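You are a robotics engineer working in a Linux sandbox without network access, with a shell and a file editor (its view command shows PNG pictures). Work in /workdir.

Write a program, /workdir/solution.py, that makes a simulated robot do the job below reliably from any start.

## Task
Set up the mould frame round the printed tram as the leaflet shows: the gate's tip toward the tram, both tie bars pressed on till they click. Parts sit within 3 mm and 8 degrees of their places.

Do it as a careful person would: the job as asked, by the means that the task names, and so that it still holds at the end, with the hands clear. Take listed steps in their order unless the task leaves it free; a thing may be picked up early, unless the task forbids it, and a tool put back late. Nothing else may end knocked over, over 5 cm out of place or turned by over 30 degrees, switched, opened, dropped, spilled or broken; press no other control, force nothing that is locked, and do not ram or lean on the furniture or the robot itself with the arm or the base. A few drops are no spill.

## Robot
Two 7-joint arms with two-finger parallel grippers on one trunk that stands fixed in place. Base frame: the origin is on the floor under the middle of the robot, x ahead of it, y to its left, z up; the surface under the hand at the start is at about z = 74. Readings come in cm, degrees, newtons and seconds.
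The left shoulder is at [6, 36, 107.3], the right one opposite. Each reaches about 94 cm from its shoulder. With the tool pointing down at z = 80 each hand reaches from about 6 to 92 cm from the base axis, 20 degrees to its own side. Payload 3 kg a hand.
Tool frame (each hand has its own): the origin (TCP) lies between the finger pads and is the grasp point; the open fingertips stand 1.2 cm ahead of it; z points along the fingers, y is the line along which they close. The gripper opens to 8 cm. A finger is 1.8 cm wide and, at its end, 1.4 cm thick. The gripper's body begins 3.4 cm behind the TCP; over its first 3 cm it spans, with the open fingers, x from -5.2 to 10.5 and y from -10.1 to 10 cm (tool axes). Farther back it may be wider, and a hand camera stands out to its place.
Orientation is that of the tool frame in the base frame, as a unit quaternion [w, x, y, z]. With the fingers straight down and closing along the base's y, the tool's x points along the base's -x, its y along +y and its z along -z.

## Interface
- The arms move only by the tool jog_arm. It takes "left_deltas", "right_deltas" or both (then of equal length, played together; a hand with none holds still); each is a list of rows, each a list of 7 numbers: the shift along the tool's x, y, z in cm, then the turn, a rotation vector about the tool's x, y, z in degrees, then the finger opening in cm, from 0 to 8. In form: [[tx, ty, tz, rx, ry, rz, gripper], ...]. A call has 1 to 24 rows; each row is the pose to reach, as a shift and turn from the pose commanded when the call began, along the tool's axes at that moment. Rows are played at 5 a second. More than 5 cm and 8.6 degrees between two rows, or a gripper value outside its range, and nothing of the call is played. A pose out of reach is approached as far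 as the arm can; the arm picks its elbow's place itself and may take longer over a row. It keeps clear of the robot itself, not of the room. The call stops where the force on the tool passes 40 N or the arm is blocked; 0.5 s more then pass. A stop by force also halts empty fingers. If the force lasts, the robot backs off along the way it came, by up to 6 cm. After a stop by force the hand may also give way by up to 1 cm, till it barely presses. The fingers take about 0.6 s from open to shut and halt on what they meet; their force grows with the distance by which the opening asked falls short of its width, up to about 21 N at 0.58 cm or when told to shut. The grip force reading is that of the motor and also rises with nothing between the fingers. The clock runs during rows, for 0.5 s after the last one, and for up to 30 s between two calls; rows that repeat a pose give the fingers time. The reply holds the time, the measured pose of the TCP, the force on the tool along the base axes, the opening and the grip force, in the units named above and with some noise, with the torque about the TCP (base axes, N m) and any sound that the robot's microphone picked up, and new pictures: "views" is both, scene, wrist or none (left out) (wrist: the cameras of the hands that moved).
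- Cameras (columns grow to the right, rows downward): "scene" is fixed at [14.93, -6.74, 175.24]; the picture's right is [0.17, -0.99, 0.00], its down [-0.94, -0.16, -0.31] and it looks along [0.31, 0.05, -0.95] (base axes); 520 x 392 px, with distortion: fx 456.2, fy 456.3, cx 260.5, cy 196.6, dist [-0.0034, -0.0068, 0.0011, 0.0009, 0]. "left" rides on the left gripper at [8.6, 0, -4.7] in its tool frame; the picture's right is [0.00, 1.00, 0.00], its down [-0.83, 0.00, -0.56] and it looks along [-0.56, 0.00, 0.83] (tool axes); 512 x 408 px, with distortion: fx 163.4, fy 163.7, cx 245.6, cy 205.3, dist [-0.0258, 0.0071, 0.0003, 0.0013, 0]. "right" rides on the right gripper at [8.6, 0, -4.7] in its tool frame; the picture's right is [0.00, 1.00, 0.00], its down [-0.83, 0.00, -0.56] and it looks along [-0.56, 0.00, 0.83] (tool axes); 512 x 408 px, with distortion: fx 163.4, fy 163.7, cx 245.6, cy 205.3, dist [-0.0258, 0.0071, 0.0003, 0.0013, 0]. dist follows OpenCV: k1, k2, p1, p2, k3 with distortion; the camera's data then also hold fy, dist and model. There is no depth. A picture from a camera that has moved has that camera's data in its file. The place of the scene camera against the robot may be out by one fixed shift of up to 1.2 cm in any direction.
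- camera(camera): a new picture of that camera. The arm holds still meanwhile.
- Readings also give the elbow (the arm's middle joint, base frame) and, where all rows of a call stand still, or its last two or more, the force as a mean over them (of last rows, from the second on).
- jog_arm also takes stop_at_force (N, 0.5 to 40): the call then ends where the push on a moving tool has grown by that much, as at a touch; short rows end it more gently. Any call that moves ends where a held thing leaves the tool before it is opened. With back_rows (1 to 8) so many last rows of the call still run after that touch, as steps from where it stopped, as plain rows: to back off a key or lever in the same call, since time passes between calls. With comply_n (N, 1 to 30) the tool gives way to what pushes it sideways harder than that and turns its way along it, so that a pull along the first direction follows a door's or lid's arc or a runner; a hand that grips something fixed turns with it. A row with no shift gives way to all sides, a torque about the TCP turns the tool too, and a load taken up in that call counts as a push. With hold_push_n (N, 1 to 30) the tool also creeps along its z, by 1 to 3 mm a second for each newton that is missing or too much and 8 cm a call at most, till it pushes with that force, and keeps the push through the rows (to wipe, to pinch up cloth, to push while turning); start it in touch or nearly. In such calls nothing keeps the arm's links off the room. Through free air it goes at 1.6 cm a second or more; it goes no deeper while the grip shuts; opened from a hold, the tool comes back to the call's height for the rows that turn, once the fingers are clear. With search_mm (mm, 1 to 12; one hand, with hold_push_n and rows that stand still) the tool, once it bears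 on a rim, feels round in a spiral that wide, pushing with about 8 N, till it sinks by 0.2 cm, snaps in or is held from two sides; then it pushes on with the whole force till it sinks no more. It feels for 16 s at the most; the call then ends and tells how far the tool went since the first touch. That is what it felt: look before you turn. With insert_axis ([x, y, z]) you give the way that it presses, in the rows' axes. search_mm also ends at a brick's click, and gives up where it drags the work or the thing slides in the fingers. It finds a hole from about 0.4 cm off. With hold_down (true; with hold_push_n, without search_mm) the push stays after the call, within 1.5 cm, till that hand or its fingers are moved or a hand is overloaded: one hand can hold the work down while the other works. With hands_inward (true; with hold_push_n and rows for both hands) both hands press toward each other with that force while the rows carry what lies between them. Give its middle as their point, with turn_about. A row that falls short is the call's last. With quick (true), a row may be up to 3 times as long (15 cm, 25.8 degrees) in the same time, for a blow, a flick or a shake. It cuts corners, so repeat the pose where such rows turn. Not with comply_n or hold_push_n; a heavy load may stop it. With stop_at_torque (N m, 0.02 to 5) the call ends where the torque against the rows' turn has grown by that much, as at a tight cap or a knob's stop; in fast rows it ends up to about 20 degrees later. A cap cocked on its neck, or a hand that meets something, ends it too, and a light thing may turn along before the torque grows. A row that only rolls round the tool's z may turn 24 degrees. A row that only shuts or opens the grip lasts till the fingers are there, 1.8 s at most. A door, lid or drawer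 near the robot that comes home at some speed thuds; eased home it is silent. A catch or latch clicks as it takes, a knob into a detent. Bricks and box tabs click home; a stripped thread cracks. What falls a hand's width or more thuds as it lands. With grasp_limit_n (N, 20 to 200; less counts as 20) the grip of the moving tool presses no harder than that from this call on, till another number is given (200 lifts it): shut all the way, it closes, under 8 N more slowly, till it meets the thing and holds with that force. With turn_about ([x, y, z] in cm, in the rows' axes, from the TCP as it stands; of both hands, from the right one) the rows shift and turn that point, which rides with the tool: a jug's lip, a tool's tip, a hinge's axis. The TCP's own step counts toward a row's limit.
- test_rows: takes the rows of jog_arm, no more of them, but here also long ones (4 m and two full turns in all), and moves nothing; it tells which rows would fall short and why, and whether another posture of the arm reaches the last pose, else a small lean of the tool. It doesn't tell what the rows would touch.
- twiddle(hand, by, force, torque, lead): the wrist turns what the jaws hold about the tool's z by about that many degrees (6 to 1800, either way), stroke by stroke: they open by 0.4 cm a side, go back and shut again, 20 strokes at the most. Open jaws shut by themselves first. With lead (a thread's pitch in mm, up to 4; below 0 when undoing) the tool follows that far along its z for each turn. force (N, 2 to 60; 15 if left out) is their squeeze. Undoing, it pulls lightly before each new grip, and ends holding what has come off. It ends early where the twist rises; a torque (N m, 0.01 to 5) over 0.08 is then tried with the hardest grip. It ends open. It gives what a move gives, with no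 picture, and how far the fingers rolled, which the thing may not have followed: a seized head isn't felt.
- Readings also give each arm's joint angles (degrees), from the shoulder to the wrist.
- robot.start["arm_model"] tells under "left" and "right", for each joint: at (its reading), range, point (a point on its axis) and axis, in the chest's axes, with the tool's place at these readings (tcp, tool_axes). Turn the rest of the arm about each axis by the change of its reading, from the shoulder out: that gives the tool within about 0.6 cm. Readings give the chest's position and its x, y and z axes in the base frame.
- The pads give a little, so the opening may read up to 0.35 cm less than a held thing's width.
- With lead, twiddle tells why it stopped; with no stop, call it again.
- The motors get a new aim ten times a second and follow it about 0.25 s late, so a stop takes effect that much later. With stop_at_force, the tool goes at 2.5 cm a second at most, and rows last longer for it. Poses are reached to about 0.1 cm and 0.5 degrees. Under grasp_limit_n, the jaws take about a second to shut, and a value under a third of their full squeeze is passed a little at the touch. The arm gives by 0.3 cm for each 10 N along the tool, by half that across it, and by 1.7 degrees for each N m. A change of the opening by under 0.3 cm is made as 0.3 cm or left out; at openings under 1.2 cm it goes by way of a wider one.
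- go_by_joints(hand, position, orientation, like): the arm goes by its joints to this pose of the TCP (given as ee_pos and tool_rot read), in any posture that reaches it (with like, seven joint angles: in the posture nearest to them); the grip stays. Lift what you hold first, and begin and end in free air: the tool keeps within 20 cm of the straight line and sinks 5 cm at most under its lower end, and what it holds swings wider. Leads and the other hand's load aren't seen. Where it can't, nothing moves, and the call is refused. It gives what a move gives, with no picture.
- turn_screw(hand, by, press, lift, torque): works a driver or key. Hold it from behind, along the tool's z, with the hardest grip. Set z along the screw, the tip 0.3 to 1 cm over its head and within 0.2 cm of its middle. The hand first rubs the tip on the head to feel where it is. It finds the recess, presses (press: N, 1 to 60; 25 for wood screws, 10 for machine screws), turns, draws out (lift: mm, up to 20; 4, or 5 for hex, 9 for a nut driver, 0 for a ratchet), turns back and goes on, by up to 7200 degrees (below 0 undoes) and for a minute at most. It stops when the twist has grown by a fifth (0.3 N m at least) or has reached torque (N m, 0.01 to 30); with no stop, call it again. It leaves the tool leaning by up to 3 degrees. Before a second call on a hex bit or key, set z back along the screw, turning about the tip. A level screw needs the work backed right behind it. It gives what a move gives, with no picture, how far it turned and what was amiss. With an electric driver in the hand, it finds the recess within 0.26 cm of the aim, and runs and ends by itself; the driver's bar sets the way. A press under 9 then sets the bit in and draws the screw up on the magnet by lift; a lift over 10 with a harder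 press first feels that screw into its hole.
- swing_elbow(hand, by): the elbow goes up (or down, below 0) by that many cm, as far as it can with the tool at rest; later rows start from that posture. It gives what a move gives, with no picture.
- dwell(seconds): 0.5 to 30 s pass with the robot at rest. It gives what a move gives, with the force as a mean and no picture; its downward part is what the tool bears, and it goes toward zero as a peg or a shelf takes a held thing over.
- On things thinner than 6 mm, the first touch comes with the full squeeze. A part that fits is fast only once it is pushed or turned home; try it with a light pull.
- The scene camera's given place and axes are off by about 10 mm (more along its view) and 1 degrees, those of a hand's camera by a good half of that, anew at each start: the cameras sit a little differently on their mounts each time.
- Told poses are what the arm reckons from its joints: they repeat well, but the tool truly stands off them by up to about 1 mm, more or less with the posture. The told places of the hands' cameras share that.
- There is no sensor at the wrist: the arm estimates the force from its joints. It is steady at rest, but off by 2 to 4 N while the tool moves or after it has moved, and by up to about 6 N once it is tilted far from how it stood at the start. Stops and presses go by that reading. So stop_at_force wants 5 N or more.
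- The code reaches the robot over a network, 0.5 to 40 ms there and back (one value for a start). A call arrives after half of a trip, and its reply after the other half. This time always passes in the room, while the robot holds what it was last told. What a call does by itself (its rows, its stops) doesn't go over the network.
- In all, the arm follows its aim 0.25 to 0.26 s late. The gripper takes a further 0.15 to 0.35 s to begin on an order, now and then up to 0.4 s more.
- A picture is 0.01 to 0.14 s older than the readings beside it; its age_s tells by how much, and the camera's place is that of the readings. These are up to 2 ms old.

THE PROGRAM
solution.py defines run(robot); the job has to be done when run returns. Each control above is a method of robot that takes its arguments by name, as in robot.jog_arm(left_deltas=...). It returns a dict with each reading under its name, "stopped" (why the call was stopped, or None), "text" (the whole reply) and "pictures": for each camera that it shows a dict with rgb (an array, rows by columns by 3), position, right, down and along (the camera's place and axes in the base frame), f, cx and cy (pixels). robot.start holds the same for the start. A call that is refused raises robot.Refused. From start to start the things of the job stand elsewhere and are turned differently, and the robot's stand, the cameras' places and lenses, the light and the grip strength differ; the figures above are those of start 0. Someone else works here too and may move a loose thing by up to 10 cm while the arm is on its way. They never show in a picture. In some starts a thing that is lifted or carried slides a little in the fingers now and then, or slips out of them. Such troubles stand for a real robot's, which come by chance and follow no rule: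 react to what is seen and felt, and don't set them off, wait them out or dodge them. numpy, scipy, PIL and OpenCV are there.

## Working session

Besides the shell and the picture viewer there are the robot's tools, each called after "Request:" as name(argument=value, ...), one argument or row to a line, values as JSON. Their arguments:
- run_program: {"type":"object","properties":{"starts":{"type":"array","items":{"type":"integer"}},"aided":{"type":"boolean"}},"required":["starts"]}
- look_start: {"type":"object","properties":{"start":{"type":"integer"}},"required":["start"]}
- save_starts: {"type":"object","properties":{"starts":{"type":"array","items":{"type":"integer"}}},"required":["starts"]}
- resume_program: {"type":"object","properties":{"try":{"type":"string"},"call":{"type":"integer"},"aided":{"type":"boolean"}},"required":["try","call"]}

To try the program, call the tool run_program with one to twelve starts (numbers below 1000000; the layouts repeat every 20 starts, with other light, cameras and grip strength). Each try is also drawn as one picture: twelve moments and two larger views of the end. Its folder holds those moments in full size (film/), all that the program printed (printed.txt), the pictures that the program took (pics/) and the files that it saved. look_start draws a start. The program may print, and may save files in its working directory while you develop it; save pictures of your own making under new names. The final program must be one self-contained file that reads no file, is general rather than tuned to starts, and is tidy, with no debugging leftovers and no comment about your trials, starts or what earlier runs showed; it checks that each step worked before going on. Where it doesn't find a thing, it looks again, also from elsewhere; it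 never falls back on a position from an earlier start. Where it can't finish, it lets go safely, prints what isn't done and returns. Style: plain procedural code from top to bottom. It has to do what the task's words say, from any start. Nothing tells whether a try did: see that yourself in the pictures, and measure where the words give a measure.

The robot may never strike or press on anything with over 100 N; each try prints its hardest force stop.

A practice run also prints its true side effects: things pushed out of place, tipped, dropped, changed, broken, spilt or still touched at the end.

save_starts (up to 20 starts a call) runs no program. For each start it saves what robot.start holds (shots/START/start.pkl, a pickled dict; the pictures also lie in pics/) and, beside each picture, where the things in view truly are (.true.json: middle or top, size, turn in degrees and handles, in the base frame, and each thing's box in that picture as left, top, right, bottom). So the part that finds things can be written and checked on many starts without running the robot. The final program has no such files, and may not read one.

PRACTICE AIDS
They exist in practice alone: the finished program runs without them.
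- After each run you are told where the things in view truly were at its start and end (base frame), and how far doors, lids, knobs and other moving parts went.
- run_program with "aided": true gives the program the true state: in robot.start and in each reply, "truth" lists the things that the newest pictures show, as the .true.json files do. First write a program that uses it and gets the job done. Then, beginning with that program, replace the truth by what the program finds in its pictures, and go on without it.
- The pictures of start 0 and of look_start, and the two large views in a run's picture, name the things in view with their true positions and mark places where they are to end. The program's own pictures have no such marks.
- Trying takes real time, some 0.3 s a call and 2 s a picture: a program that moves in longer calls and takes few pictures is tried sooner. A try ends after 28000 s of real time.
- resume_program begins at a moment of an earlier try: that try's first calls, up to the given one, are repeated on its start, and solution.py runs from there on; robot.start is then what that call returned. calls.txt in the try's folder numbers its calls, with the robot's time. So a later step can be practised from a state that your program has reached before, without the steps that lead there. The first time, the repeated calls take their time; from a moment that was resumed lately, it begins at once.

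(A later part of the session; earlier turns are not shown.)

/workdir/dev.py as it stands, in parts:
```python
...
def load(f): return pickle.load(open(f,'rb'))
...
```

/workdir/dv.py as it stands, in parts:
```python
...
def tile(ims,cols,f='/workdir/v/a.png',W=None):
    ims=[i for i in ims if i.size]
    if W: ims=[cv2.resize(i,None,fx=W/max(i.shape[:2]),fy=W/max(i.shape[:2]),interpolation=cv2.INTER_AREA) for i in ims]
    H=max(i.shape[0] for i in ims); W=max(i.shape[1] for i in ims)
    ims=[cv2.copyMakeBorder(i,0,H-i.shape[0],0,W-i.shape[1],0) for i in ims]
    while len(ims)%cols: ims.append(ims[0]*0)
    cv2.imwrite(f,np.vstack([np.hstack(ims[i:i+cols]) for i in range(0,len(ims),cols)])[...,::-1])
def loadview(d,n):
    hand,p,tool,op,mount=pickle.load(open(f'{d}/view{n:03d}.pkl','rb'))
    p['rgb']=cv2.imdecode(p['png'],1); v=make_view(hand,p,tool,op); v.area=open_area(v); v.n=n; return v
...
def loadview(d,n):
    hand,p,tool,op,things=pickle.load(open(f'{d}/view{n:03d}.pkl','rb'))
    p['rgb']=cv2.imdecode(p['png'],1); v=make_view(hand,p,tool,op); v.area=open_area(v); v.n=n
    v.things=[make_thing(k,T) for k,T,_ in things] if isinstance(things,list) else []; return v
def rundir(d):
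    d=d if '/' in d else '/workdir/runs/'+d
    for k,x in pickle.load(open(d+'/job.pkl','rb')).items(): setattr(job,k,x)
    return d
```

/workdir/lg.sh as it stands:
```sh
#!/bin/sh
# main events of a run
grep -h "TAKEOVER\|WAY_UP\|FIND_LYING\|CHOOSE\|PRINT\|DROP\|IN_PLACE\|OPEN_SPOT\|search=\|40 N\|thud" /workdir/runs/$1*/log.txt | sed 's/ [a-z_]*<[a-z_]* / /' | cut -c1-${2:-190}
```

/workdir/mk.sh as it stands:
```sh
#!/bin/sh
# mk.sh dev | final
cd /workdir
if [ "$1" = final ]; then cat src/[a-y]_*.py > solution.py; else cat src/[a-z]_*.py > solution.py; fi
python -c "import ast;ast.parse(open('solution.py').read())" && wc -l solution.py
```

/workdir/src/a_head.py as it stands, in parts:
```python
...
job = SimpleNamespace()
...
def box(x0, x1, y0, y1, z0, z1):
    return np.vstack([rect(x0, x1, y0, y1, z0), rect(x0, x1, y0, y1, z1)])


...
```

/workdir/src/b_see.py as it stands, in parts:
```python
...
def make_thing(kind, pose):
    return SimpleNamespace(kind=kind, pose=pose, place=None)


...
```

Request:
run_program(
  starts=[28,29,31,33],
  aided=true,
)

```text
start 28: the program ran to its end; ended at 1106 s after 690 calls; force stops 0; side effects: none; picture: runs/032_start28/film.png
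truly, at the start (base frame, cm): parting bed middle [58.0, -17.6, 75.1], turned 89.0 degrees; printed tram middle [41.2, -16.7, 75.1], turned 74.0 degrees; pouring gate middle [29.5, -6.2, 74.9], turned -87.0 degrees; locating cone middle [41.3, 2.8, 74.8], turned -39.0 degrees; locating cone middle [28.7, -0.7, 74.8], turned -62.0 degrees; locating cone middle [29.9, -15.8, 74.8], turned -132.0 degrees; long mould wall middle [60.8, 26.6, 77.3], turned -68.0 degrees; long mould wall middle [56.5, 25.0, 77.3], turned -69.0 degrees; short mould wall middle [52.3, 23.3, 77.3], turned -69.0 degrees; short mould wall middle [48.0, 21.6, 77.3], turned -69.0 degrees; tie bar middle [33.8, 0.8, 74.6], turned 169.0 degrees; tie bar middle [34.6, 33.5, 74.6], turned -43.0 degrees; slotted block middle [54.4, 24.1, 74.9], turned -69.0 degrees; dust filter middle [46.8, -35.5, 75.0], turned 90.0 degrees; mould leaflet middle [80.9, -4.2, 87.3], turned -87.0 degrees; green plug middle [50.2, 40.7, 74.7], turned -90.0 degrees
truly, at the end (base frame, cm): parting bed middle [47.8, 0.0, 76.3], turned -90.0 degrees; printed tram middle [47.8, 0.6, 77.4], turned 90.0 degrees; pouring gate middle [47.8, -4.1, 77.5], turned -90.0 degrees; locating cone middle [49.6, 4.7, 77.6], turned -174.0 degrees; locating cone middle [46.0, 4.7, 77.6], turned -76.0 degrees; locating cone middle [49.7, -2.8, 77.6], turned 90.0 degrees; long mould wall middle [60.8, 26.6, 77.3], turned -68.0 degrees; long mould wall middle [56.5, 25.0, 77.3], turned -69.0 degrees; short mould wall middle [52.3, 23.3, 77.3], turned -69.0 degrees; short mould wall middle [48.0, 21.6, 77.3], turned -69.0 degrees; tie bar middle [47.8, -7.2, 81.1], turned 90.0 degrees; tie bar middle [47.8, 7.2, 81.1], turned 90.0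 degrees; yellow lead middle [38.6, 59.0, 74.3]; filter chassis middle [46.8, -57.0, 75.0], turned -90.0 degrees; green lead middle [38.6, 44.0, 74.3]; yellow plug middle [50.1, 62.3, 74.7], turned -90.0 degrees
bed: it slipped out of the fingers
bed: it is not where it was seen
cone: it slipped out of the fingers
cone: it slipped out of the fingers
cone: it slipped out of the fingers
tram: it slipped out of the fingers
gate: it slipped out of the fingers
tie bar: it slipped out of the fingers
tie bar: it slipped out of the fingers
The mould frame is set up.

start 29: the program ran to its end; ended at 1785 s after 818 calls; force stops 0; side effects: none; picture: runs/032_start29/film.png
truly, at the start (base frame, cm): parting bed middle [61.8, -7.7, 75.1], turned 81.0 degrees; printed tram middle [51.6, -22.3, 75.1], turned 9.0 degrees; pouring gate middle [66.6, 13.9, 74.9], turned 173.0 degrees; locating cone middle [35.1, 0.5, 74.8], turned 87.0 degrees; locating cone middle [45.6, -1.9, 74.8], turned 104.0 degrees; locating cone middle [38.6, -12.2, 74.8], turned -52.0 degrees; long mould wall middle [55.9, 25.6, 77.3], turned -91.0 degrees; long mould wall middle [51.3, 25.7, 77.3], turned -91.0 degrees; short mould wall middle [46.7, 25.8, 77.3], turned -91.0 degrees; short mould wall middle [42.1, 25.9, 77.3], turned -91.0 degrees; tie bar middle [45.2, 13.1, 74.6], turned 171.0 degrees; tie bar middle [44.8, 35.5, 74.6], turned -170.0 degrees; slotted block middle [49.0, 25.7, 74.9], turned -91.0 degrees; green plug middle [55.2, 45.7, 74.7], turned -90.0 degrees; green lead middle [43.6, 49.0, 74.3]; mould leaflet middle [84.4, 0.3, 87.3], turned -92.0 degrees
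truly, at the end (base frame, cm): parting bed middle [52.8, 5.0, 76.3], turned -90.0 degrees; printed tram middle [52.8, 5.6, 77.4], turned 90.0 degrees; pouring gate middle [52.9, 1.0, 77.2], turned -90.0 degrees; locating cone middle [51.0, 9.7, 77.6], turned 83.0 degrees; locating cone middle [49.1, 2.7, 76.0], turned 123.0 degrees; locating cone middle [54.3, 20.7, 74.8], turned 71.0 degrees; long mould wall middle [56.0, 25.6, 77.3], turned -91.0 degrees; long mould wall middle [51.3, 25.8, 77.3], turned -91.0 degrees; short mould wall middle [46.7, 25.8, 77.3], turned -91.0 degrees; short mould wall middle [42.1, 25.9, 77.3], turned -91.0 degrees; tie bar middle [52.8, -2.2, 81.1], turned 90.0 degrees; tie bar middle [49.6, 18.2, 75.0], turned 53.0 degrees; yellow lead middle [43.5, 64.0, 74.3]; green lead middle [43.6, 49.0, 74.3]; filter chassis middle [51.8, -52.0, 75.0], turned -90.0 degrees; red lead middle [43.5, 79.0, 74.3]
bed: it slipped out of the fingers
cone: it slipped out of the fingers
cone: it slipped out of the fingers
cone: there is no room for the hand beside it
cone: there is no room for the hand beside it
cone: there is no room for the hand beside it
cone: there is no room for the hand beside it
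cone: there is no room for the hand beside it
cone: there is no room for the hand beside it
cone: there is no room for the hand beside it
cone: there is no room for the hand beside it
cone: there is no room for the hand beside it
cone: there is no room for the hand beside it
cone: there is no room for the hand beside it
cone: there is no room for the hand beside it
cone: there is no room for the hand beside it
cone: there is no room for the hand beside it
cone: there is no room for the hand beside it
cone: there is no room for the hand beside it
cone: there is no room for the hand beside it
cone: there is no room for the hand beside it
cone: there is no room for the hand beside it
cone: there is no room for the hand beside it
cone: there is no room for the hand beside it
cone: there is no room for the hand beside it
cone: there is no room for the hand beside it
cone: there is no room for the hand beside it
cone: there is no room for the hand beside it
cone: there is no room for the hand beside it
cone: there is no room for the hand beside it
tram: it slipped out of the fingers
gate: it slipped out of the fingers
tie bar: it slipped out of the fingers
tie bar: there is no room for the hand beside it
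tie bar: there is no room for the hand beside it
tie bar: there is no room for the hand beside it
tie bar: there is no room for the hand beside it
tie bar: there is no room for the hand beside it
tie bar: there is no room for the hand beside it
tie bar: there is no room for the hand beside it
tie bar: there is no room for the hand beside it
tie bar: there is no room for the hand beside it
tie bar: there is no room for the hand beside it
tie bar: there is no room for the hand beside it
tie bar: there is no room for the hand beside it
tie bar: there is no room for the hand beside it
tie bar: there is no room for the hand beside it
tie bar: there is no room for the hand beside it
tie bar: there is no room for the hand beside it
tie bar: there is no room for the hand beside it
tie bar: there is no room for the hand beside it
tie bar: there is no room for the hand beside it
tie bar: there is no room for the hand beside it
The mould frame is set up.

start 31: the program ran to its end; ended at 1591 s after 904 calls; force stops 0; side effects: none; picture: runs/032_start31/film.png
truly, at the start (base frame, cm): parting bed middle [71.9, -3.6, 75.1], turned -78.0 degrees; printed tram middle [49.4, -0.1, 75.1], turned 144.0 degrees; pouring gate middle [47.5, -15.2, 74.9], turned 48.0 degrees; locating cone middle [55.5, -16.1, 74.8], turned -81.0 degrees; locating cone middle [60.9, -23.9, 74.8], turned 52.0 degrees; locating cone middle [45.2, -9.6, 74.8], turned 91.0 degrees; long mould wall middle [71.8, 18.7, 77.3], turned -90.0 degrees; long mould wall middle [67.2, 18.7, 77.3], turned -90.0 degrees; short mould wall middle [62.6, 18.7, 77.3], turned -90.0 degrees; short mould wall middle [58.0, 18.7, 77.3], turned -90.0 degrees; tie bar middle [65.3, 32.1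, 74.6], turned 79.0 degrees; tie bar middle [47.2, 12.2, 74.6], turned 0.0 degrees; slotted block middle [64.9, 18.7, 74.9], turned -90.0 degrees; green plug middle [60.2, 40.7, 74.7], turned -90.0 degrees; dust filter middle [56.8, -35.5, 75.0], turned 90.0 degrees; green lead middle [48.6, 44.0, 74.3]
truly, at the end (base frame, cm): parting bed middle [57.8, 0.0, 76.3], turned -90.0 degrees; printed tram middle [57.8, 0.6, 77.4], turned 90.0 degrees; pouring gate middle [57.8, -4.0, 77.2], turned -90.0 degrees; locating cone middle [56.0, 4.7, 77.6], turned -67.0 degrees; locating cone middle [59.6, 4.7, 77.6], turned -70.0 degrees; locating cone middle [61.3, 13.6, 74.7], turned 25.0 degrees; long mould wall middle [71.8, 18.7, 77.3], turned -90.0 degrees; long mould wall middle [67.2, 18.7, 77.3], turned -90.0 degrees; short mould wall middle [62.6, 18.7, 77.3], turned -90.0 degrees; short mould wall middle [58.0, 18.7, 77.3], turned -90.0 degrees; tie bar middle [66.1, 28.8, 74.6], turned -90.0 degrees; tie bar middle [57.8, -7.2, 81.1], turned 90.0 degrees; yellow lead middle [48.6, 59.0, 74.3]; red lead middle [48.5, 74.0, 74.3]; green lead middle [48.6, 44.0, 74.3]; filter fan middle [49.8, -42.0, 75.0], turned -78.0 degrees
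bed: it slipped out of the fingers
bed: the fingers did not shut on it
bed: the fingers did not shut on it
bed: the fingers did not shut on it
bed: the fingers did not shut on it
bed: the fingers did not shut on it
bed: the fingers did not shut on it
cone: it slipped out of the fingers
cone: it slipped out of the fingers
cone: there is no room for the hand beside it
cone: there is no room for the hand beside it
cone: there is no room for the hand beside it
cone: there is no room for the hand beside it
cone: there is no room for the hand beside it
cone: there is no room for the hand beside it
cone: there is no room for the hand beside it
cone: there is no room for the hand beside it
cone: there is no room for the hand beside it
cone: there is no room for the hand beside it
cone: there is no room for the hand beside it
cone: there is no room for the hand beside it
cone: there is no room for the hand beside it
cone: there is no room for the hand beside it
tram: it slipped out of the fingers
gate: it slipped out of the fingers
tie bar: it slipped out of the fingers
tie bar: it slipped out of the fingers
tie bar: there is no room for the hand beside it
tie bar: there is no room for the hand beside it
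tie bar: there is no room for the hand beside it
tie bar: there is no room for the hand beside it
tie bar: there is no room for the hand beside it
tie bar: there is no room for the hand beside it
tie bar: there is no room for the hand beside it
tie bar: there is no room for the hand beside it
tie bar: there is no room for the hand beside it
tie bar: there is no room for the hand beside it
tie bar: there is no room for the hand beside it
tie bar: there is no room for the hand beside it
tie bar: there is no room for the hand beside it
The mould frame is set up.

start 33: the program ran to its end; ended at 1074 s after 651 calls; force stops 0; side effects: none; picture: runs/032_start33/film.png
truly, at the start (base frame, cm): parting bed middle [63.4, -26.3, 75.1], turned 24.0 degrees; printed tram middle [48.6, 0.3, 75.1], turned -170.0 degrees; pouring gate middle [40.1, -13.5, 74.9], turned 104.0 degrees; locating cone middle [66.1, -17.3, 74.8], turned -110.0 degrees; locating cone middle [48.7, -12.1, 74.8], turned -27.0 degrees; locating cone middle [54.1, -13.0, 74.8], turned 125.0 degrees; long mould wall middle [61.5, 25.8, 77.3], turned -81.0 degrees; long mould wall middle [56.9, 25.1, 77.3], turned -81.0 degrees; short mould wall middle [52.4, 24.4, 77.3], turned -81.0 degrees; short mould wall middle [47.8, 23.7, 77.3], turned -81.0 degrees; tie bar middle [68.2, 10.2, 74.6], turned -143.0 degrees; tie bar middle [39.2, 28.0, 74.6], turned -129.0 degrees; green plug middle [60.2, 40.7, 74.7], turned -90.0 degrees; slotted block middle [54.6, 24.7, 74.9], turned -81.0 degrees; filter housing middle [66.8, -41.5, 76.0], turned -95.0 degrees; dust filter middle [56.8, -35.5, 75.0], turned 90.0 degrees
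truly, at the end (base frame, cm): parting bed middle [57.8, 0.0, 76.3], turned -90.0 degrees; printed tram middle [57.8, 0.6, 77.4], turned -90.0 degrees; pouring gate middle [57.8, -4.1, 77.2], turned -90.0 degrees; locating cone middle [59.6, 4.7, 77.6], turned -130.0 degrees; locating cone middle [56.0, 4.7, 77.6], turned 71.0 degrees; long mould wall middle [61.5, 25.8, 77.3], turned -81.0 degrees; long mould wall middle [56.9, 25.1, 77.3], turned -81.0 degrees; tie bar middle [57.8, 7.3, 81.1], turned -90.0 degrees; tie bar middle [57.8, -7.2, 81.1], turned 90.0 degrees; yellow lead middle [48.6, 59.0, 74.3]; red lead middle [48.5, 74.0, 74.3]; filter fan middle [49.8, -42.0, 75.0], turned -78.0 degrees; filter chassis middle [56.8, -57.0, 75.0], turned -90.0 degrees
bed: it slipped out of the fingers
cone: it slipped out of the fingers
cone: it slipped out of the fingers
cone: it slipped out of the fingers
tram: it slipped out of the fingers
gate: it slipped out of the fingers
tie bar: it slipped out of the fingers
tie bar: it slipped out of the fingers
The mould frame is set up.
```

```bash
cd /workdir; python ev.py 032 | cut -c1-400; ./lg.sh 032_start28 | grep -i "gate\|DROP"; echo; ./lg.sh 032_start29 | uniq -f1 | grep -v "no room\|NONE" | head -50; ./lg.sh 032_start29 | grep NONE | uniq -f1;  cat t37.py rs.sh
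```

```text
032_start28 DONE cones@v196/196 [77.6, 77.6, 77.6] TILT pouring gate 96 TILT green plug 90 TILT yellow plug 90 #67 DROP; #67 bed: it slipped out of the fingers; #84 turn bed 90; #96 bed: it is not where it was seen; #148 DROP; #148 cone: it slipped out of the fingers; #186 search cone; #200 DROP; #200 cone: it slipped out of the fingers; #242 push cone; #265 turn cone 0; #296 turn cone 70; #337 DR
032_start29 DONE cones@v311/311 [77.6, 76.0, 74.8] TILT tie bar 175 TILT green plug 90 TILT green plug 90 #55 relay bed; #106 DROP; #106 bed: it slipped out of the fingers; #156 DROP; #156 cone: it slipped out of the fingers; #209 DROP; #209 cone: it slipped out of the fingers; #226 cone: there is no room for the hand beside it; #235 cone: there is no room for the hand beside it; #241 cone: there 
032_start31 DONE cones@v304/304 [77.6, 77.6, 74.7] TILT tie bar 180 TILT locating cone 90 TILT green plug 90 TILT green plug 90 #67 DROP; #67 bed: it slipped out of the fingers; #88 turn bed 90; #102 bed: the fingers did not shut on it; #111 turn bed 90; #120 bed: the fingers did not shut on it; #129 turn bed -90; #137 bed: the fingers did not shut on it; #145 turn bed 90; #153 bed: the fingers di
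032_start33 DONE cones@v179/179 [77.6, 77.6, 77.6] TILT green plug 90 #70 DROP; #70 bed: it slipped out of the fingers; #125 DROP; #125 cone: it slipped out of the fingers; #183 DROP; #183 cone: it slipped out of the fingers; #221 search cone; #238 DROP; #238 cone: it slipped out of the fingers; #286 DROP; #286 tram: it slipped out of the fingers; #303 turn tram 90; #335 turn tram 90; #399 DROP; #
#67 DROP bed (55.76 -13.85 85.99|128.8 t0.3)
#148 DROP cone (39.12 2.53 83.94|-85.2 t0.6)
#200 DROP cone (37.21 -8.15 84.01|-107.2 t0.4)
#337 DROP cone (55.07 -19.14 86.01|-113.7 t0.0)
#458 DROP tram (47.74 0.59 79.23|-89.8 t0.4)
#499 CHOOSE gate (29.45 -7.27 73.94|-87.2 t0.1) right cost 0.3 grip (0.00 0.00 1.90|-0.0 t0.0) open 3.2  
#511 DROP gate (47.73 -5.00 85.92|-89.9 t0.5)
#511 PRINT gate: it slipped out of the fingers
#528 FIND_LYING L11 v153+4 gate (45.65 -4.03 77.72) rest0 tilt 0 s0.63 TRUE [45.6, -3.9, 77.7] tilt 90 4s
#528 CHOOSE gate (45.88 -3.07 76.74|76.6 t0.0) right cost 6.8 grip (0.00 0.00 2.20|180.0 t20.0) open 2.6 RELAY 
#558 FIND_LYING L12 v162+4 gate (54.04 -19.16 74.85) rest0 tilt 0 s0.82 TRUE [54.1, -19.0, 74.9] tilt 90 3s
#558 CHOOSE gate (55.03 -19.08 73.88|4.4 t0.0) right cost 0.6 grip (0.00 0.00 1.90|-0.0 t0.0) open 3.2  
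#580 IN_PLACE gate True 
#591 DROP tie bar (40.77 -3.25 85.42|-140.8 t0.5)
#644 DROP tie bar (41.52 19.64 85.48|117.8 t9.9)

#55 CHOOSE bed (61.82 -7.80 74.05|80.6 t0.2) right cost 2.5 grip (0.00 0.00 1.45|180.0 t0.0) open 7.1 RELAY 
#66 OPEN_SPOT (61.00 -13.00 74.00|0.0 t0.0) 
#87 FIND_LYING L0 v29+4 bed (61.08 -12.96 75.10) rest0 tilt 0 s0.98 TRUE [61.0, -12.9, 75.1] tilt 0 4s
#87 CHOOSE bed (61.08 -12.96 73.98|0.4 t0.0) right cost 0.4 grip (0.00 0.00 1.45|-0.0 t0.0) open 7.1  
#106 DROP bed (54.99 0.48 86.05|-67.4 t0.3)
#106 PRINT bed: it slipped out of the fingers
#123 FIND_LYING L1 v38+4 bed (48.18 -12.10 75.10) rest0 tilt 0 s0.73 TRUE [49.9, -11.5, 75.6] tilt 5 5s
#123 CHOOSE bed (48.18 -12.10 73.99|-39.1 t0.0) right cost 0.3 grip (0.00 0.00 1.45|-0.0 t0.0) open 7.1  
#145 IN_PLACE bed True 
#145 CHOOSE cone (38.56 -12.32 74.03|12.7 t0.0) right cost 0.2 grip (0.00 0.00 1.35|-105.0 t0.0) open 2.8  
#156 DROP cone (51.03 9.67 83.98|-90.0 t0.1)
#156 PRINT cone: it slipped out of the fingers
#174 FIND_LYING L2 v52+4 cone (54.27 20.62 74.84) rest0 tilt 0 s1.00 TRUE [54.3, 20.7, 74.8] tilt 0 3s
#174 CHOOSE cone (35.01 0.44 74.08|3.7 t0.1) right cost 0.3 grip (0.00 0.00 1.35|-90.0 t0.0) open 2.8  
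#198 IN_PLACE cone True 
#198 CHOOSE cone (45.55 -1.98 74.06|-3.5 t0.1) right cost 3.2 grip (0.00 0.00 1.75|180.0 t20.0) open 2.8  
#209 DROP cone (52.22 6.37 86.02|-148.9 t19.8)
#209 PRINT cone: it slipped out of the fingers
#226 FIND_LYING L3 v66+4 cone (49.06 2.63 76.03) rest0 tilt 0 s0.91 TRUE [49.1, 2.7, 76.0] tilt 0 4s
#333 PRINT GAVE UP cone
#443 PRINT GAVE UP cone
#443 CHOOSE tram (51.50 -22.40 74.03|9.3 t0.7) right cost 0.2 grip (0.00 0.00 1.90|180.0 t0.0) open 3.4  
#454 DROP tram (52.17 -9.70 83.97|-134.2 t0.3)
#454 PRINT tram: it slipped out of the fingers
#469 FIND_LYING L4 v180+4 tram (51.95 -12.80 75.10) rest0 tilt 0 s1.05 TRUE [51.9, -12.7, 75.1] tilt 0 3s
#469 CHOOSE tram (51.95 -12.80 74.00|-144.0 t0.0) right cost 0.5 grip (0.00 0.00 1.90|-0.0 t0.0) open 3.4  
#493 IN_PLACE tram True 
#493 CHOOSE gate (65.65 13.99 74.01|172.2 t0.1) right cost 1.5 grip (0.00 0.00 1.90|-0.0 t0.0) open 3.2  
#504 DROP gate (62.75 10.72 84.04|-164.6 t0.3)
#504 PRINT gate: it slipped out of the fingers
#522 FIND_LYING L5 v194+4 gate (65.92 13.16 74.99) rest0 tilt 0 s0.91 TRUE [65.9, 13.2, 74.9] tilt 0 4s
#522 CHOOSE gate (64.93 13.20 74.02|177.3 t0.0) left cost 0.6 grip (0.00 0.00 1.90|180.0 t0.0) open 3.2  
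#548 IN_PLACE gate True 
#548 CHOOSE tie bar (44.77 35.45 74.03|100.0 t0.3) left cost 0.3 grip (0.00 0.00 1.35|-0.0 t0.0) open 3.2  
#559 DROP tie bar (50.61 8.00 86.10|158.4 t0.3)
#559 PRINT tie bar: it slipped out of the fingers
#575 FIND_LYING L6 v208+4 tie bar (49.53 18.09 75.09) rest3 tilt 174 s0.81 TRUE [49.6, 18.2, 75.0] tilt 175 4s
#646 CHOOSE tie bar (44.95 13.04 74.02|83.5 t0.1) left cost 11.5 grip (3.10 -0.00 1.90|15.0 t10.0) open 3.2 RELAY 29s
#655 OPEN_SPOT (61.00 -13.00 74.00|90.0 t0.0) 
#678 FIND_LYING L7 v250+4 tie bar (61.20 -13.01 74.68) rest0 tilt 0 s0.88 TRUE [61.1, -12.9, 74.6] tilt 0 3s
#678 CHOOSE tie bar (61.20 -13.01 74.03|-88.9 t0.0) right cost 0.2 grip (0.00 0.00 1.35|-0.0 t0.0) open 3.2  
#816 PRINT GAVE UP tie bar
#818 PRINT The mould frame is set up.
#226 CHOOSE cone NONE (54.27 20.62 74.02|102.7 t0.0) (49.06 2.63 75.20|-39.1 t0.0) 22s
#235 CHOOSE cone NONE (54.27 20.62 74.02|102.7 t0.0) (49.06 2.63 75.20|-39.1 t0.0) 21s
#241 CHOOSE cone NONE (54.27 20.62 74.02|102.7 t0.0) (49.06 2.63 75.20|-39.1 t0.0) 20s
#259 CHOOSE cone NONE (54.27 20.62 74.02|102.7 t0.0) (49.06 2.63 75.20|-39.1 t0.0) 19s
#309 CHOOSE cone NONE (54.27 20.62 74.02|102.7 t0.0) (49.06 2.63 75.20|-39.1 t0.0) 20s
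#321 CHOOSE cone NONE (54.27 20.62 74.02|102.7 t0.0) (49.06 2.63 75.20|-39.1 t0.0) 21s
#327 CHOOSE cone NONE (54.27 20.62 74.02|102.7 t0.0) (49.06 2.63 75.20|-39.1 t0.0) 23s
#333 CHOOSE cone NONE (54.27 20.62 74.02|102.7 t0.0) (49.06 2.63 75.20|-39.1 t0.0) 20s
#333 CHOOSE cone NONE (54.27 20.62 74.02|102.7 t0.0) (49.06 2.63 75.20|-39.1 t0.0) 16s
#345 CHOOSE cone NONE (54.27 20.62 74.02|102.7 t0.0) (49.06 2.63 75.20|-39.1 t0.0) 17s
#363 CHOOSE cone NONE (54.27 20.62 74.02|102.7 t0.0) (49.06 2.63 75.20|-39.1 t0.0) 18s
#413 CHOOSE cone NONE (54.27 20.62 74.02|102.7 t0.0) (49.06 2.63 75.20|-39.1 t0.0) 19s
#419 CHOOSE cone NONE (54.27 20.62 74.02|102.7 t0.0) (49.06 2.63 75.20|-39.1 t0.0) 18s
#437 CHOOSE cone NONE (54.27 20.62 74.02|102.7 t0.0) (49.06 2.63 75.20|-39.1 t0.0) 19s
#443 CHOOSE cone NONE (54.27 20.62 74.02|102.7 t0.0) (49.06 2.63 75.20|-39.1 t0.0) 18s
#575 CHOOSE tie bar NONE (45.25 13.06 73.94|80.8 t0.6) (49.48 18.13 75.74|-37.2 t5.5) 23s
#603 CHOOSE tie bar NONE (45.25 13.06 73.94|80.8 t0.6) (49.48 18.13 75.74|-37.2 t5.5) 24s
#609 CHOOSE tie bar NONE (45.25 13.06 73.94|80.8 t0.6) (49.48 18.13 75.74|-37.2 t5.5) 23s
#704 CHOOSE tie bar NONE (49.48 18.13 75.74|-37.2 t5.5) 
from dv import *
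d=rundir('026_start21'); M=np.load(d+'/maps.npz'); job.surroundings=M['s']; job.mat=M['m']
st=pickle.load(open('/workdir/shots/1/start.pkl','rb')); job.robot=SimpleNamespace(start=st); job.failed=[]
def at(call):
    for n in range(500):
        hand,p,tool,op,things=pickle.load(open(f'{d}/view{n:03d}.pkl','rb'))
        if p['call']>call:
            job.things=[make_thing(k,T) for k,T,_ in things]
            for t,x in zip(job.things,things): t.place=x[2]
            return n
if __name__=='__main__':
    at(344); part=loose('long wall')[0]; place=PLACES['long wall'][1]
    room=make_room(job.things); cv2.imwrite('v/a.png',hmap(room[1])[200:800,250:1050,::-1])
    p=plan_grasp(part,place,make_room(besides(part)),20); print(p.hand,p.cost); p.in_hand=inverse(p.grip); job.things=besides(part)
    import dv
    _pg=dv.plan_grasp
    def pg(w,place,room,lim,hands):
        r=_pg(w,place,room,lim,hands); print(show(w.pose),lim,r and r.cost)
        for yaw in (0,180):
            T=w.pose@turn('z',yaw)@shift(z=4.55)@DOWN; print('   ',yaw,posture_cost(hands[0],T),crowding(room,T,1.8),heading(hands[0],T)[1],[posture_cost(hands[0],job.things[0].pose@place@turn('z',a)@shift(z=4.55)@DOWN) for a in (0,180)])
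        return r
    dv.plan_grasp=pg
    plan_takeover(p,place)
#!/bin/sh
# rs.sh run call [extra] : dev build that resumes at a call with the things known at the next view
cd /workdir
V=$(python - "$1" "$2" <<'P'
import sys,glob,pickle
for n,f in enumerate(sorted(glob.glob('runs/%s/view*.pkl'%sys.argv[1]))):
    if pickle.load(open(f,'rb'))[1]['call']>int(sys.argv[2]): print(n); break
P
)
./mk.sh dev; python hooks/mkresume.py $1 $V "$3"; echo view $V
```

```bash
cd /workdir && ./lg.sh 032_start31 | grep -v "no room\|NONE" | head -60; ./lg.sh 032_start31 | grep NONE | uniq -f1
```

```text
#54 CHOOSE bed (71.82 -3.66 74.05|-77.6 t0.2) right cost 6.7 grip (0.00 0.00 1.45|-0.0 t0.0) open 7.1  
#67 DROP bed (57.85 0.04 84.63|-89.9 t0.4)
#67 PRINT bed: it slipped out of the fingers
#88 FIND_LYING L0 v29+4 bed (60.54 -1.67 78.08) rest1 tilt 90 s0.81 TRUE [60.5, -1.6, 78.0] tilt 90 6s
#88 CHOOSE bed (61.43 -2.34 78.08|-127.0 t90.0) left cost 0.2 grip (-2.94 1.32 1.12|-150.0 t90.0) open 3.6 TURN 90 lean -30 
#102 PRINT bed: the fingers did not shut on it
#111 CHOOSE bed (61.32 -2.37 78.10|-127.3 t89.8) left cost 0.3 grip (-1.77 1.99 1.12|-150.0 t90.0) open 3.6 TURN 90 lean -30 
#120 PRINT bed: the fingers did not shut on it
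#129 CHOOSE bed (61.08 -2.35 78.07|-127.0 t90.0) left cost 0.5 grip (-2.50 2.10 1.12|40.0 t90.0) open 3.6 TURN -90 lean 40 
#137 PRINT bed: the fingers did not shut on it
#145 CHOOSE bed (61.09 -2.22 78.02|-126.0 t89.6) left cost 0.5 grip (-0.25 1.89 1.12|-160.0 t90.0) open 3.6 TURN 90 lean -20 
#153 PRINT bed: the fingers did not shut on it
#161 CHOOSE bed (61.05 -2.16 78.02|-124.9 t88.6) right cost 0.7 grip (0.69 1.41 1.12|-10.0 t90.0) open 3.6 TURN 90 lean -10 
#168 PRINT bed: the fingers did not shut on it
#175 CHOOSE bed (61.20 -1.95 78.09|-123.6 t89.6) left cost 0.8 grip (-1.78 0.66 1.12|-170.0 t90.0) open 3.6 TURN 90 lean -10 
#184 PRINT bed: the fingers did not shut on it
#224 CHOOSE bed (61.11 -2.07 78.10|-123.4 t90.0) left cost 0.9 grip (-4.03 1.33 1.12|-170.0 t90.0) open 3.6 TURN 90 lean -10 
#232 OPEN_SPOT (69.56 4.03 80.95|-150.0 t90.0) 
#257 FIND_LYING L1 v83+4 bed (68.87 5.12 81.01) rest4 tilt 90 s0.73 TRUE [68.9, 5.3, 80.9] tilt 90 6s
#257 CHOOSE bed (69.45 4.17 81.01|-154.7 t90.0) left cost 0.1 grip (-3.11 0.00 1.59|0.0 t50.0) open 7.1 TURN 90 lean -40 
#265 OPEN_SPOT (45.00 23.00 74.00|-120.0 t0.0) 
#288 FIND_LYING L2 v92+4 bed (44.92 22.90 75.11) rest0 tilt 0 s0.95 TRUE [45.0, 23.0, 75.1] tilt 0 4s
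#288 CHOOSE bed (44.92 22.90 74.00|-120.2 t0.0) left cost 0.3 grip (0.00 0.00 1.45|180.0 t0.0) open 7.1  
#308 jog l hold_p=10 search=2.5 (57.82 -0.07 76.59|87.4 t0.2) miss [-0.02 -0.01 -0.63] F [-2.3 -2.4  3.7] w5.74  ['the left tool went since the first touch: [-0.04, 0.0, -0.1]']
#313 IN_PLACE bed True 
#313 CHOOSE cone (60.85 -23.85 74.13|-2.5 t0.0) right cost 0.2 grip (0.00 0.00 1.35|-120.0 t0.0) open 2.8  
#324 DROP cone (60.96 -23.98 83.93|-122.6 t0.1)
#324 PRINT cone: it slipped out of the fingers
#343 FIND_LYING L3 v106+4 cone (72.25 -29.81 74.74) rest5 tilt 90 s0.84 TRUE [72.2, -29.8, 74.7] tilt 90 2s
#343 CHOOSE cone (55.39 -16.07 74.10|-0.5 t0.1) right cost 0.2 grip (0.00 0.00 1.35|-105.0 t0.0) open 2.8  
#366 IN_PLACE cone True 
#366 CHOOSE cone (45.17 -9.64 74.10|-5.6 t0.1) right cost 0.2 grip (0.00 0.00 1.35|-105.0 t0.0) open 2.8  
#380 DROP cone (59.53 4.70 83.29|-135.0 t0.1)
#380 PRINT cone: it slipped out of the fingers
#398 FIND_LYING L4 v121+4 cone (61.19 13.58 74.75) rest5 tilt 90 s0.82 TRUE [61.3, 13.6, 74.7] tilt 90 3s
#398 CHOOSE cone (72.94 -30.25 74.74|-33.3 t90.0) right cost 1.0 grip (0.87 0.00 1.55|180.0 t70.0) open 2.8 TURN 70 lean -20 
#408 OPEN_SPOT (65.14 -19.24 74.23|-60.0 t20.0) 
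#429 FIND_LYING L5 v130+4 cone (65.20 -18.99 74.86) rest0 tilt 0 s0.97 TRUE [65.2, -19.0, 74.8] tilt 0 2s
#429 CHOOSE cone (65.20 -18.99 74.04|4.8 t0.0) right cost 0.2 grip (0.00 0.00 1.35|-120.0 t0.0) open 2.8  
#452 IN_PLACE cone True 
#565 PRINT GAVE UP cone
#565 CHOOSE tram (49.37 -0.12 74.06|143.3 t0.3) left cost 3.9 grip (0.00 0.00 1.90|30.0 t0.0) open 4.7 RELAY 
#573 OPEN_SPOT (69.00 3.00 74.00|120.0 t0.0) 
#595 FIND_LYING L6 v198+4 tram (69.00 2.81 75.09) rest0 tilt 0 s1.01 TRUE [69.0, 2.9, 75.1] tilt 0 4s
#595 CHOOSE tram (69.00 2.81 73.99|120.7 t0.0) left cost 0.1 grip (0.00 0.00 1.90|-0.0 t0.0) open 3.4  
#612 DROP tram (57.77 0.60 79.25|89.8 t0.3)
#612 PRINT tram: it slipped out of the fingers
#628 FIND_LYING L7 v209+4 tram (57.73 0.48 77.38) rest0 tilt 0 s1.05 TRUE [57.8, 0.6, 77.4] tilt 0 4s
#628 CHOOSE tram (57.73 0.48 76.28|-90.7 t0.0) left cost 0.1 grip (0.00 0.00 1.90|180.0 t0.0) open 3.4  
#649 IN_PLACE tram True 
#649 CHOOSE gate (48.06 -14.54 74.03|47.7 t0.3) left cost 1.3 grip (0.00 0.00 1.90|180.0 t0.0) open 3.2  
#660 DROP gate (49.67 -12.96 85.95|-155.2 t0.1)
#660 PRINT gate: it slipped out of the fingers
#676 FIND_LYING L8 v223+4 gate (47.94 -14.53 74.98) rest0 tilt 0 s0.91 TRUE [47.9, -14.5, 74.9] tilt 0 4s
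#676 CHOOSE gate (48.72 -13.91 74.01|38.8 t0.0) left cost 2.8 grip (0.00 0.00 2.20|180.0 t10.0) open 3.2  
#699 jog l hold_p=10 search=2.5 (57.83 -5.01 78.40|89.9 t10.0) miss [-0.06  0.2  -0.5 ] F [-1.3  1.1  3.8] w1.73 it sank and bears again, or is held from two sides; the commanded pose is now
#702 IN_PLACE gate True 
#702 CHOOSE tie bar (47.16 12.13 74.05|89.5 t0.3) left cost 0.3 grip (0.00 0.00 1.35|-0.0 t0.0) open 3.2  
#718 DROP tie bar (57.70 -7.30 86.64|-179.8 t0.3)
#718 PRINT tie bar: it slipped out of the fingers
#452 CHOOSE cone NONE (60.85 14.33 74.75|-68.2 t90.0) 5s
#467 CHOOSE cone NONE (60.85 14.33 74.75|-68.2 t90.0) 6s
#541 CHOOSE cone NONE (60.85 14.33 74.75|-68.2 t90.0) 5s
#553 CHOOSE cone NONE (60.85 14.33 74.75|-68.2 t90.0) 6s
#565 CHOOSE cone NONE (60.85 14.33 74.75|-68.2 t90.0) 5s
#797 CHOOSE tie bar NONE (66.05 28.71 75.37|179.7 t0.0) 9s
#884 CHOOSE tie bar NONE (66.05 28.71 75.37|179.7 t0.0) 8s
```

```bash
cd /workdir && cat dv.py; ls runs/032_start29 | grep -v view; ls runs/032_start29/film
```

```text
"""offline helpers on top of the sources"""
import glob, pickle, json, sys, time, os
src=''.join(open(f).read() for f in sorted(glob.glob('/workdir/src/[a-y]_*.py')))
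exec(compile(src,'sol','exec'),globals())
np.set_printoptions(suppress=True,linewidth=200,precision=2)
job.mount={h:np.eye(4) for h in SIDE}
def oldview(f,hand,opening=8):
    p=pickle.load(open(f,'rb')); T=shift(*p['pose'][0]); T[:3,:3]=p['pose'][1]
    v=make_view(hand,p,T,opening); v.area=open_area(v); return v
def survey_views(s):
    d=glob.glob(f'/workdir/runs/00[89]_start{s}')[0]
    return {n:oldview(f'{d}/{n}.pkl','right' if n[0]=='r' else 'left') for n in['r0','r1','l0','l1']}
KN={'parting bed':'bed','printed tram':'tram','pouring gate':'gate','locating cone':'cone','long mould wall':'long wall','short mould wall':'short wall','tie bar':'tie bar','slotted block':'block'}
def from_truth(t):
    k=KN[t['name']]; T=shift(*t['centre'][:2],t['foot_top_z'][0])@turn('z',t['yaw']+(90 if k=='tie bar' else 0))
    if k=='gate': T=T@shift(0.99)
    return make_thing(k,T)
def truth(s):
    out={}
    for f in glob.glob(f'/workdir/shots/{s%20}/pics/*.true.json'):
        for t in json.load(open(f))['things']:
            if t['name'] in KN: out[(t['name'],tuple(t['centre']))]=from_truth(t)
    return list(out.values())
def yaw_of(T): return np.degrees(np.arctan2(T[1,0],T[0,0]))
def show(T): return '(%.2f %.2f %.2f | %.1f tilt %.1f)'%(*T[:3,3],yaw_of(T),np.degrees(np.arccos(min(1,abs(T[2,2])))))
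def overlay(v,things,others=(),sc=3,pad=15,crop=True,text=''):
    im=cv2.resize(np.clip(v.image,0,255).astype(np.uint8),None,fx=sc,fy=sc,interpolation=cv2.INTER_CUBIC); U=[]
    c,_=cv2.findContours(cv2.resize(v.area,None,fx=sc,fy=sc,interpolation=cv2.INTER_NEAREST),cv2.RETR_LIST,cv2.CHAIN_APPROX_SIMPLE); cv2.drawContours(im,c,-1,(255,0,255),1)
    for t in things:
        P,_=visible_edges(v,t,[o for o in list(things)+list(others) if o is not t]); uv=project(v,P); U.append(uv)
        for q in (uv+0.5)*sc-0.5: cv2.circle(im,(int(q[0]*16),int(q[1]*16)),12,(0,255,255),-1,cv2.LINE_AA,4)
    U=np.vstack(U) if U else []
    if crop and len(U):
        a=np.maximum(U.min(0)-pad,0)*sc; b=np.minimum(U.max(0)+pad,[512,408])*sc
        im=im[int(a[1]):int(b[1]),int(a[0]):int(b[0])].copy()
    if text: cv2.putText(im,text,(3,14),0,0.5,(255,255,0),1)
    return im
def tile(ims,cols,f='/workdir/v/a.png',W=None):
    ims=[i for i in ims if i.size]
    if W: ims=[cv2.resize(i,None,fx=W/max(i.shape[:2]),fy=W/max(i.shape[:2]),interpolation=cv2.INTER_AREA) for i in ims]
    H=max(i.shape[0] for i in ims); W=max(i.shape[1] for i in ims)
    ims=[cv2.copyMakeBorder(i,0,H-i.shape[0],0,W-i.shape[1],0) for i in ims]
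    while len(ims)%cols: ims.append(ims[0]*0)
    cv2.imwrite(f,np.vstack([np.hstack(ims[i:i+cols]) for i in range(0,len(ims),cols)])[...,::-1])
def loadview(d,n):
    hand,p,tool,op,mount=pickle.load(open(f'{d}/view{n:03d}.pkl','rb'))
    p['rgb']=cv2.imdecode(p['png'],1); v=make_view(hand,p,tool,op); v.area=open_area(v); v.n=n; return v
def loadrun(d,upto=1000):
    d=d if '/' in d else '/workdir/runs/'+d
    for k,x in pickle.load(open(d+'/job.pkl','rb')).items(): setattr(job,k,x)
    return [loadview(d,n) for n in range(min(upto,len(glob.glob(d+'/view*.pkl'))))]
def hmap(H,top=20):
    im=cv2.applyColorMap(np.clip(np.sqrt(np.maximum(H,0)/top)*255,0,255).astype(np.uint8),cv2.COLORMAP_TURBO)[::-1,::-1,::-1]
    return np.ascontiguousarray(im)
def loadview(d,n):
    hand,p,tool,op,things=pickle.load(open(f'{d}/view{n:03d}.pkl','rb'))
    p['rgb']=cv2.imdecode(p['png'],1); v=make_view(hand,p,tool,op); v.area=open_area(v); v.n=n
    v.things=[make_thing(k,T) for k,T,_ in things] if isinstance(things,list) else []; return v
def rundir(d):
    d=d if '/' in d else '/workdir/runs/'+d
    for k,x in pickle.load(open(d+'/job.pkl','rb')).items(): setattr(job,k,x)
    return d
calls.txt
film
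film.png
fits.pkl
job.pkl
log.txt
lying.pkl
maps.npz
pics
printed.txt
raw.txt
solution.py
00_0s.png
01_53s.png
02_101s.png
03_165s.png
04_240s.png
05_379s.png
06_547s.png
07_860s.png
08_1018s.png
09_1276s.png
10_1517s.png
11_1785s.png
```

View /workdir/runs/032_start29/film.png

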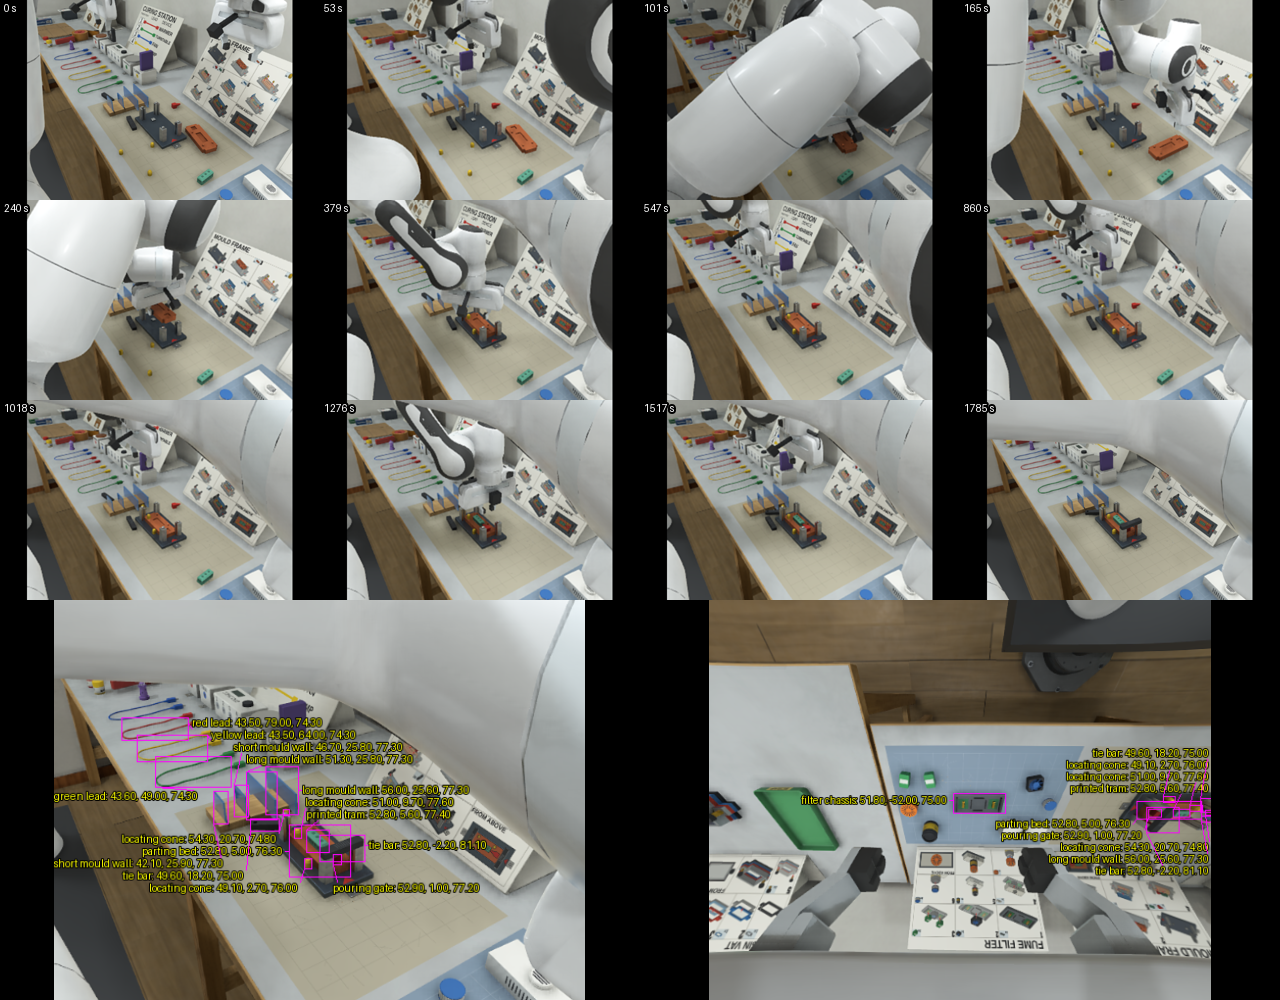

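```bash
cd /workdir && cat > t38.py <<'E'
from dv import *
st=pickle.load(open('/workdir/shots/1/start.pkl','rb')); job.robot=SimpleNamespace(start=st); job.failed=[]
def at(run,call):
    d=rundir(run); M=np.load(d+'/maps.npz'); job.surroundings=M['s']; job.mat=M['m']
    for n in range(900):
        hand,p,tool,op,things=pickle.load(open(f'{d}/view{n:03d}.pkl','rb'))
        if p['call']>call:
            job.things=[make_thing(k,T) for k,T,_ in things]
            for t,x in zip(job.things,things): t.place=x[2]
            return n
def pics(run,ns,f='/workdir/v/a.png',cols=4,box=(130,330,120,370),sc=1.3):
    d=rundir(run); ims=[]
    for n in ns:
        v=loadview(d,n); im=np.clip(v.image,0,255).astype(np.uint8)[box[0]:box[1],box[2]:box[3]]
        ims.append(cv2.resize(im,None,fx=sc,fy=sc,interpolation=cv2.INTER_CUBIC))
    return ims
if __name__=='__main__':
    tile(pics('032_start29',[66,68,208,210])+pics('032_start31',[29,31,121,123])+pics('032_start28',[153,155,162,164]),4)
E
python t38.py; grep -n "set_opening<grip" runs/032_start31/log.txt | head -14 | cut -c1-170; ./lg.sh 032_start31 | tail -n +60 | grep -v "no room\|NONE"
```

```text
101:#64 set_opening<grip jog r  (71.85 -3.57 75.48|-77.7 t0.2) miss [-0.04  0.04  0.02] F [-1.9 -0.1  0.5] w5.69  
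150:#101 set_opening<grip jog l  (62.27 0.57 79.40|53.0 t29.8) miss [ 0.08 -0.03  0.03] F [ 0.2 -1.5  2.5] w1.58  
151:#102 set_opening<grip jog l  (62.27 0.57 79.39|53.0 t29.8) miss [ 0.08 -0.03  0.02] F [ 0.2 -1.4  2. ] w3.58  
190:#119 set_opening<grip jog l  (61.35 -0.33 80.05|53.3 t30.0) miss [ 0.07 -0.06  0.06] F [ 1.2 -3.8  2.3] w1.60  
191:#120 set_opening<grip jog l  (61.26 -0.30 80.05|53.0 t30.2) miss [-0.02 -0.03  0.06] F [-0.8 -2.4  2.4] w3.60  
230:#136 set_opening<grip jog l  (61.82 0.44 80.16|-125.9 t40.1) miss [ 0.13 -0.03 -0.03] F [ 0.6 -2.8  2.5] w1.60  
231:#137 set_opening<grip jog l  (61.73 0.48 80.16|-125.8 t40.1) miss [ 0.04  0.01 -0.03] F [-1.3 -1.2  2.6] w3.60  
270:#152 set_opening<grip jog l  (60.44 -1.38 79.94|55.3 t20.0) miss [ 0.11 -0.05  0.04] F [ 2.  -3.6  2.3] w1.60  
271:#153 set_opening<grip jog l  (60.37 -1.33 79.92|55.5 t20.3) miss [ 0.04 -0.    0.02] F [-0.8 -1.1  1.2] w3.62  
309:#167 set_opening<grip jog r  (60.02 -2.02 79.49|-123.6 t9.9) miss [ 0.16 -0.14  0.01] F [ 1.4 -1.3 -0.2] w1.58  
310:#168 set_opening<grip jog r  (59.86 -1.89 79.47|-123.6 t10.0) miss [-0.   -0.01 -0.01] F [-1.5  0.7 -1.5] w3.58  
349:#183 set_opening<grip jog l  (61.32 -0.02 78.66|56.9 t9.5) miss [ 0.18 -0.   -0.03] F [ 2.  -1.7  1.8] w1.58  
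350:#184 set_opening<grip jog l  (61.35 -0.04 78.63|57.0 t9.6) miss [ 0.21 -0.02 -0.06] F [-1.8  0.6  2.2] w3.58  
450:#231 set_opening<grip jog l  (62.32 1.98 79.27|57.3 t9.7) miss [ 0.05  0.04 -0.07] F [-1.6 -0.3  0.2] w2.27  
#565 PRINT GAVE UP cone
#565 CHOOSE tram (49.37 -0.12 74.06|143.3 t0.3) left cost 3.9 grip (0.00 0.00 1.90|30.0 t0.0) open 4.7 RELAY 
#573 OPEN_SPOT (69.00 3.00 74.00|120.0 t0.0) 
#595 FIND_LYING L6 v198+4 tram (69.00 2.81 75.09) rest0 tilt 0 s1.01 TRUE [69.0, 2.9, 75.1] tilt 0 4s
#595 CHOOSE tram (69.00 2.81 73.99|120.7 t0.0) left cost 0.1 grip (0.00 0.00 1.90|-0.0 t0.0) open 3.4  
#612 DROP tram (57.77 0.60 79.25|89.8 t0.3)
#612 PRINT tram: it slipped out of the fingers
#628 FIND_LYING L7 v209+4 tram (57.73 0.48 77.38) rest0 tilt 0 s1.05 TRUE [57.8, 0.6, 77.4] tilt 0 4s
#628 CHOOSE tram (57.73 0.48 76.28|-90.7 t0.0) left cost 0.1 grip (0.00 0.00 1.90|180.0 t0.0) open 3.4  
#649 IN_PLACE tram True 
#649 CHOOSE gate (48.06 -14.54 74.03|47.7 t0.3) left cost 1.3 grip (0.00 0.00 1.90|180.0 t0.0) open 3.2  
#660 DROP gate (49.67 -12.96 85.95|-155.2 t0.1)
#660 PRINT gate: it slipped out of the fingers
#676 FIND_LYING L8 v223+4 gate (47.94 -14.53 74.98) rest0 tilt 0 s0.91 TRUE [47.9, -14.5, 74.9] tilt 0 4s
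#676 CHOOSE gate (48.72 -13.91 74.01|38.8 t0.0) left cost 2.8 grip (0.00 0.00 2.20|180.0 t10.0) open 3.2  
#699 jog l hold_p=10 search=2.5 (57.83 -5.01 78.40|89.9 t10.0) miss [-0.06  0.2  -0.5 ] F [-1.3  1.1  3.8] w1.73 it sank and bears again, or is held from two sides; the commanded pose is now
#702 IN_PLACE gate True 
#702 CHOOSE tie bar (47.16 12.13 74.05|89.5 t0.3) left cost 0.3 grip (0.00 0.00 1.35|-0.0 t0.0) open 3.2  
#718 DROP tie bar (57.70 -7.30 86.64|-179.8 t0.3)
#718 PRINT tie bar: it slipped out of the fingers
#736 FIND_LYING L9 v237+4 tie bar (43.57 1.92 74.68) rest0 tilt 0 s0.94 TRUE [43.6, 2.0, 74.6] tilt 0 4s
#736 CHOOSE tie bar (43.57 1.92 74.03|52.3 t0.0) right cost 0.3 grip (0.00 0.00 1.35|180.0 t0.0) open 3.2  
#765 CHOOSE tie bar (65.29 32.10 74.04|169.2 t0.4) left cost 2.2 grip (3.10 -0.00 1.35|-0.0 t0.0) open 3.2  
#777 DROP tie bar (59.03 21.76 85.11|173.5 t0.3)
#777 PRINT tie bar: it slipped out of the fingers
#797 FIND_LYING L10 v250+4 tie bar (66.05 28.71 74.72) rest3 tilt 180 s1.07 TRUE [66.1, 28.8, 74.6] tilt 180 3s
#902 PRINT GAVE UP tie bar
#904 PRINT The mould frame is set up.
```

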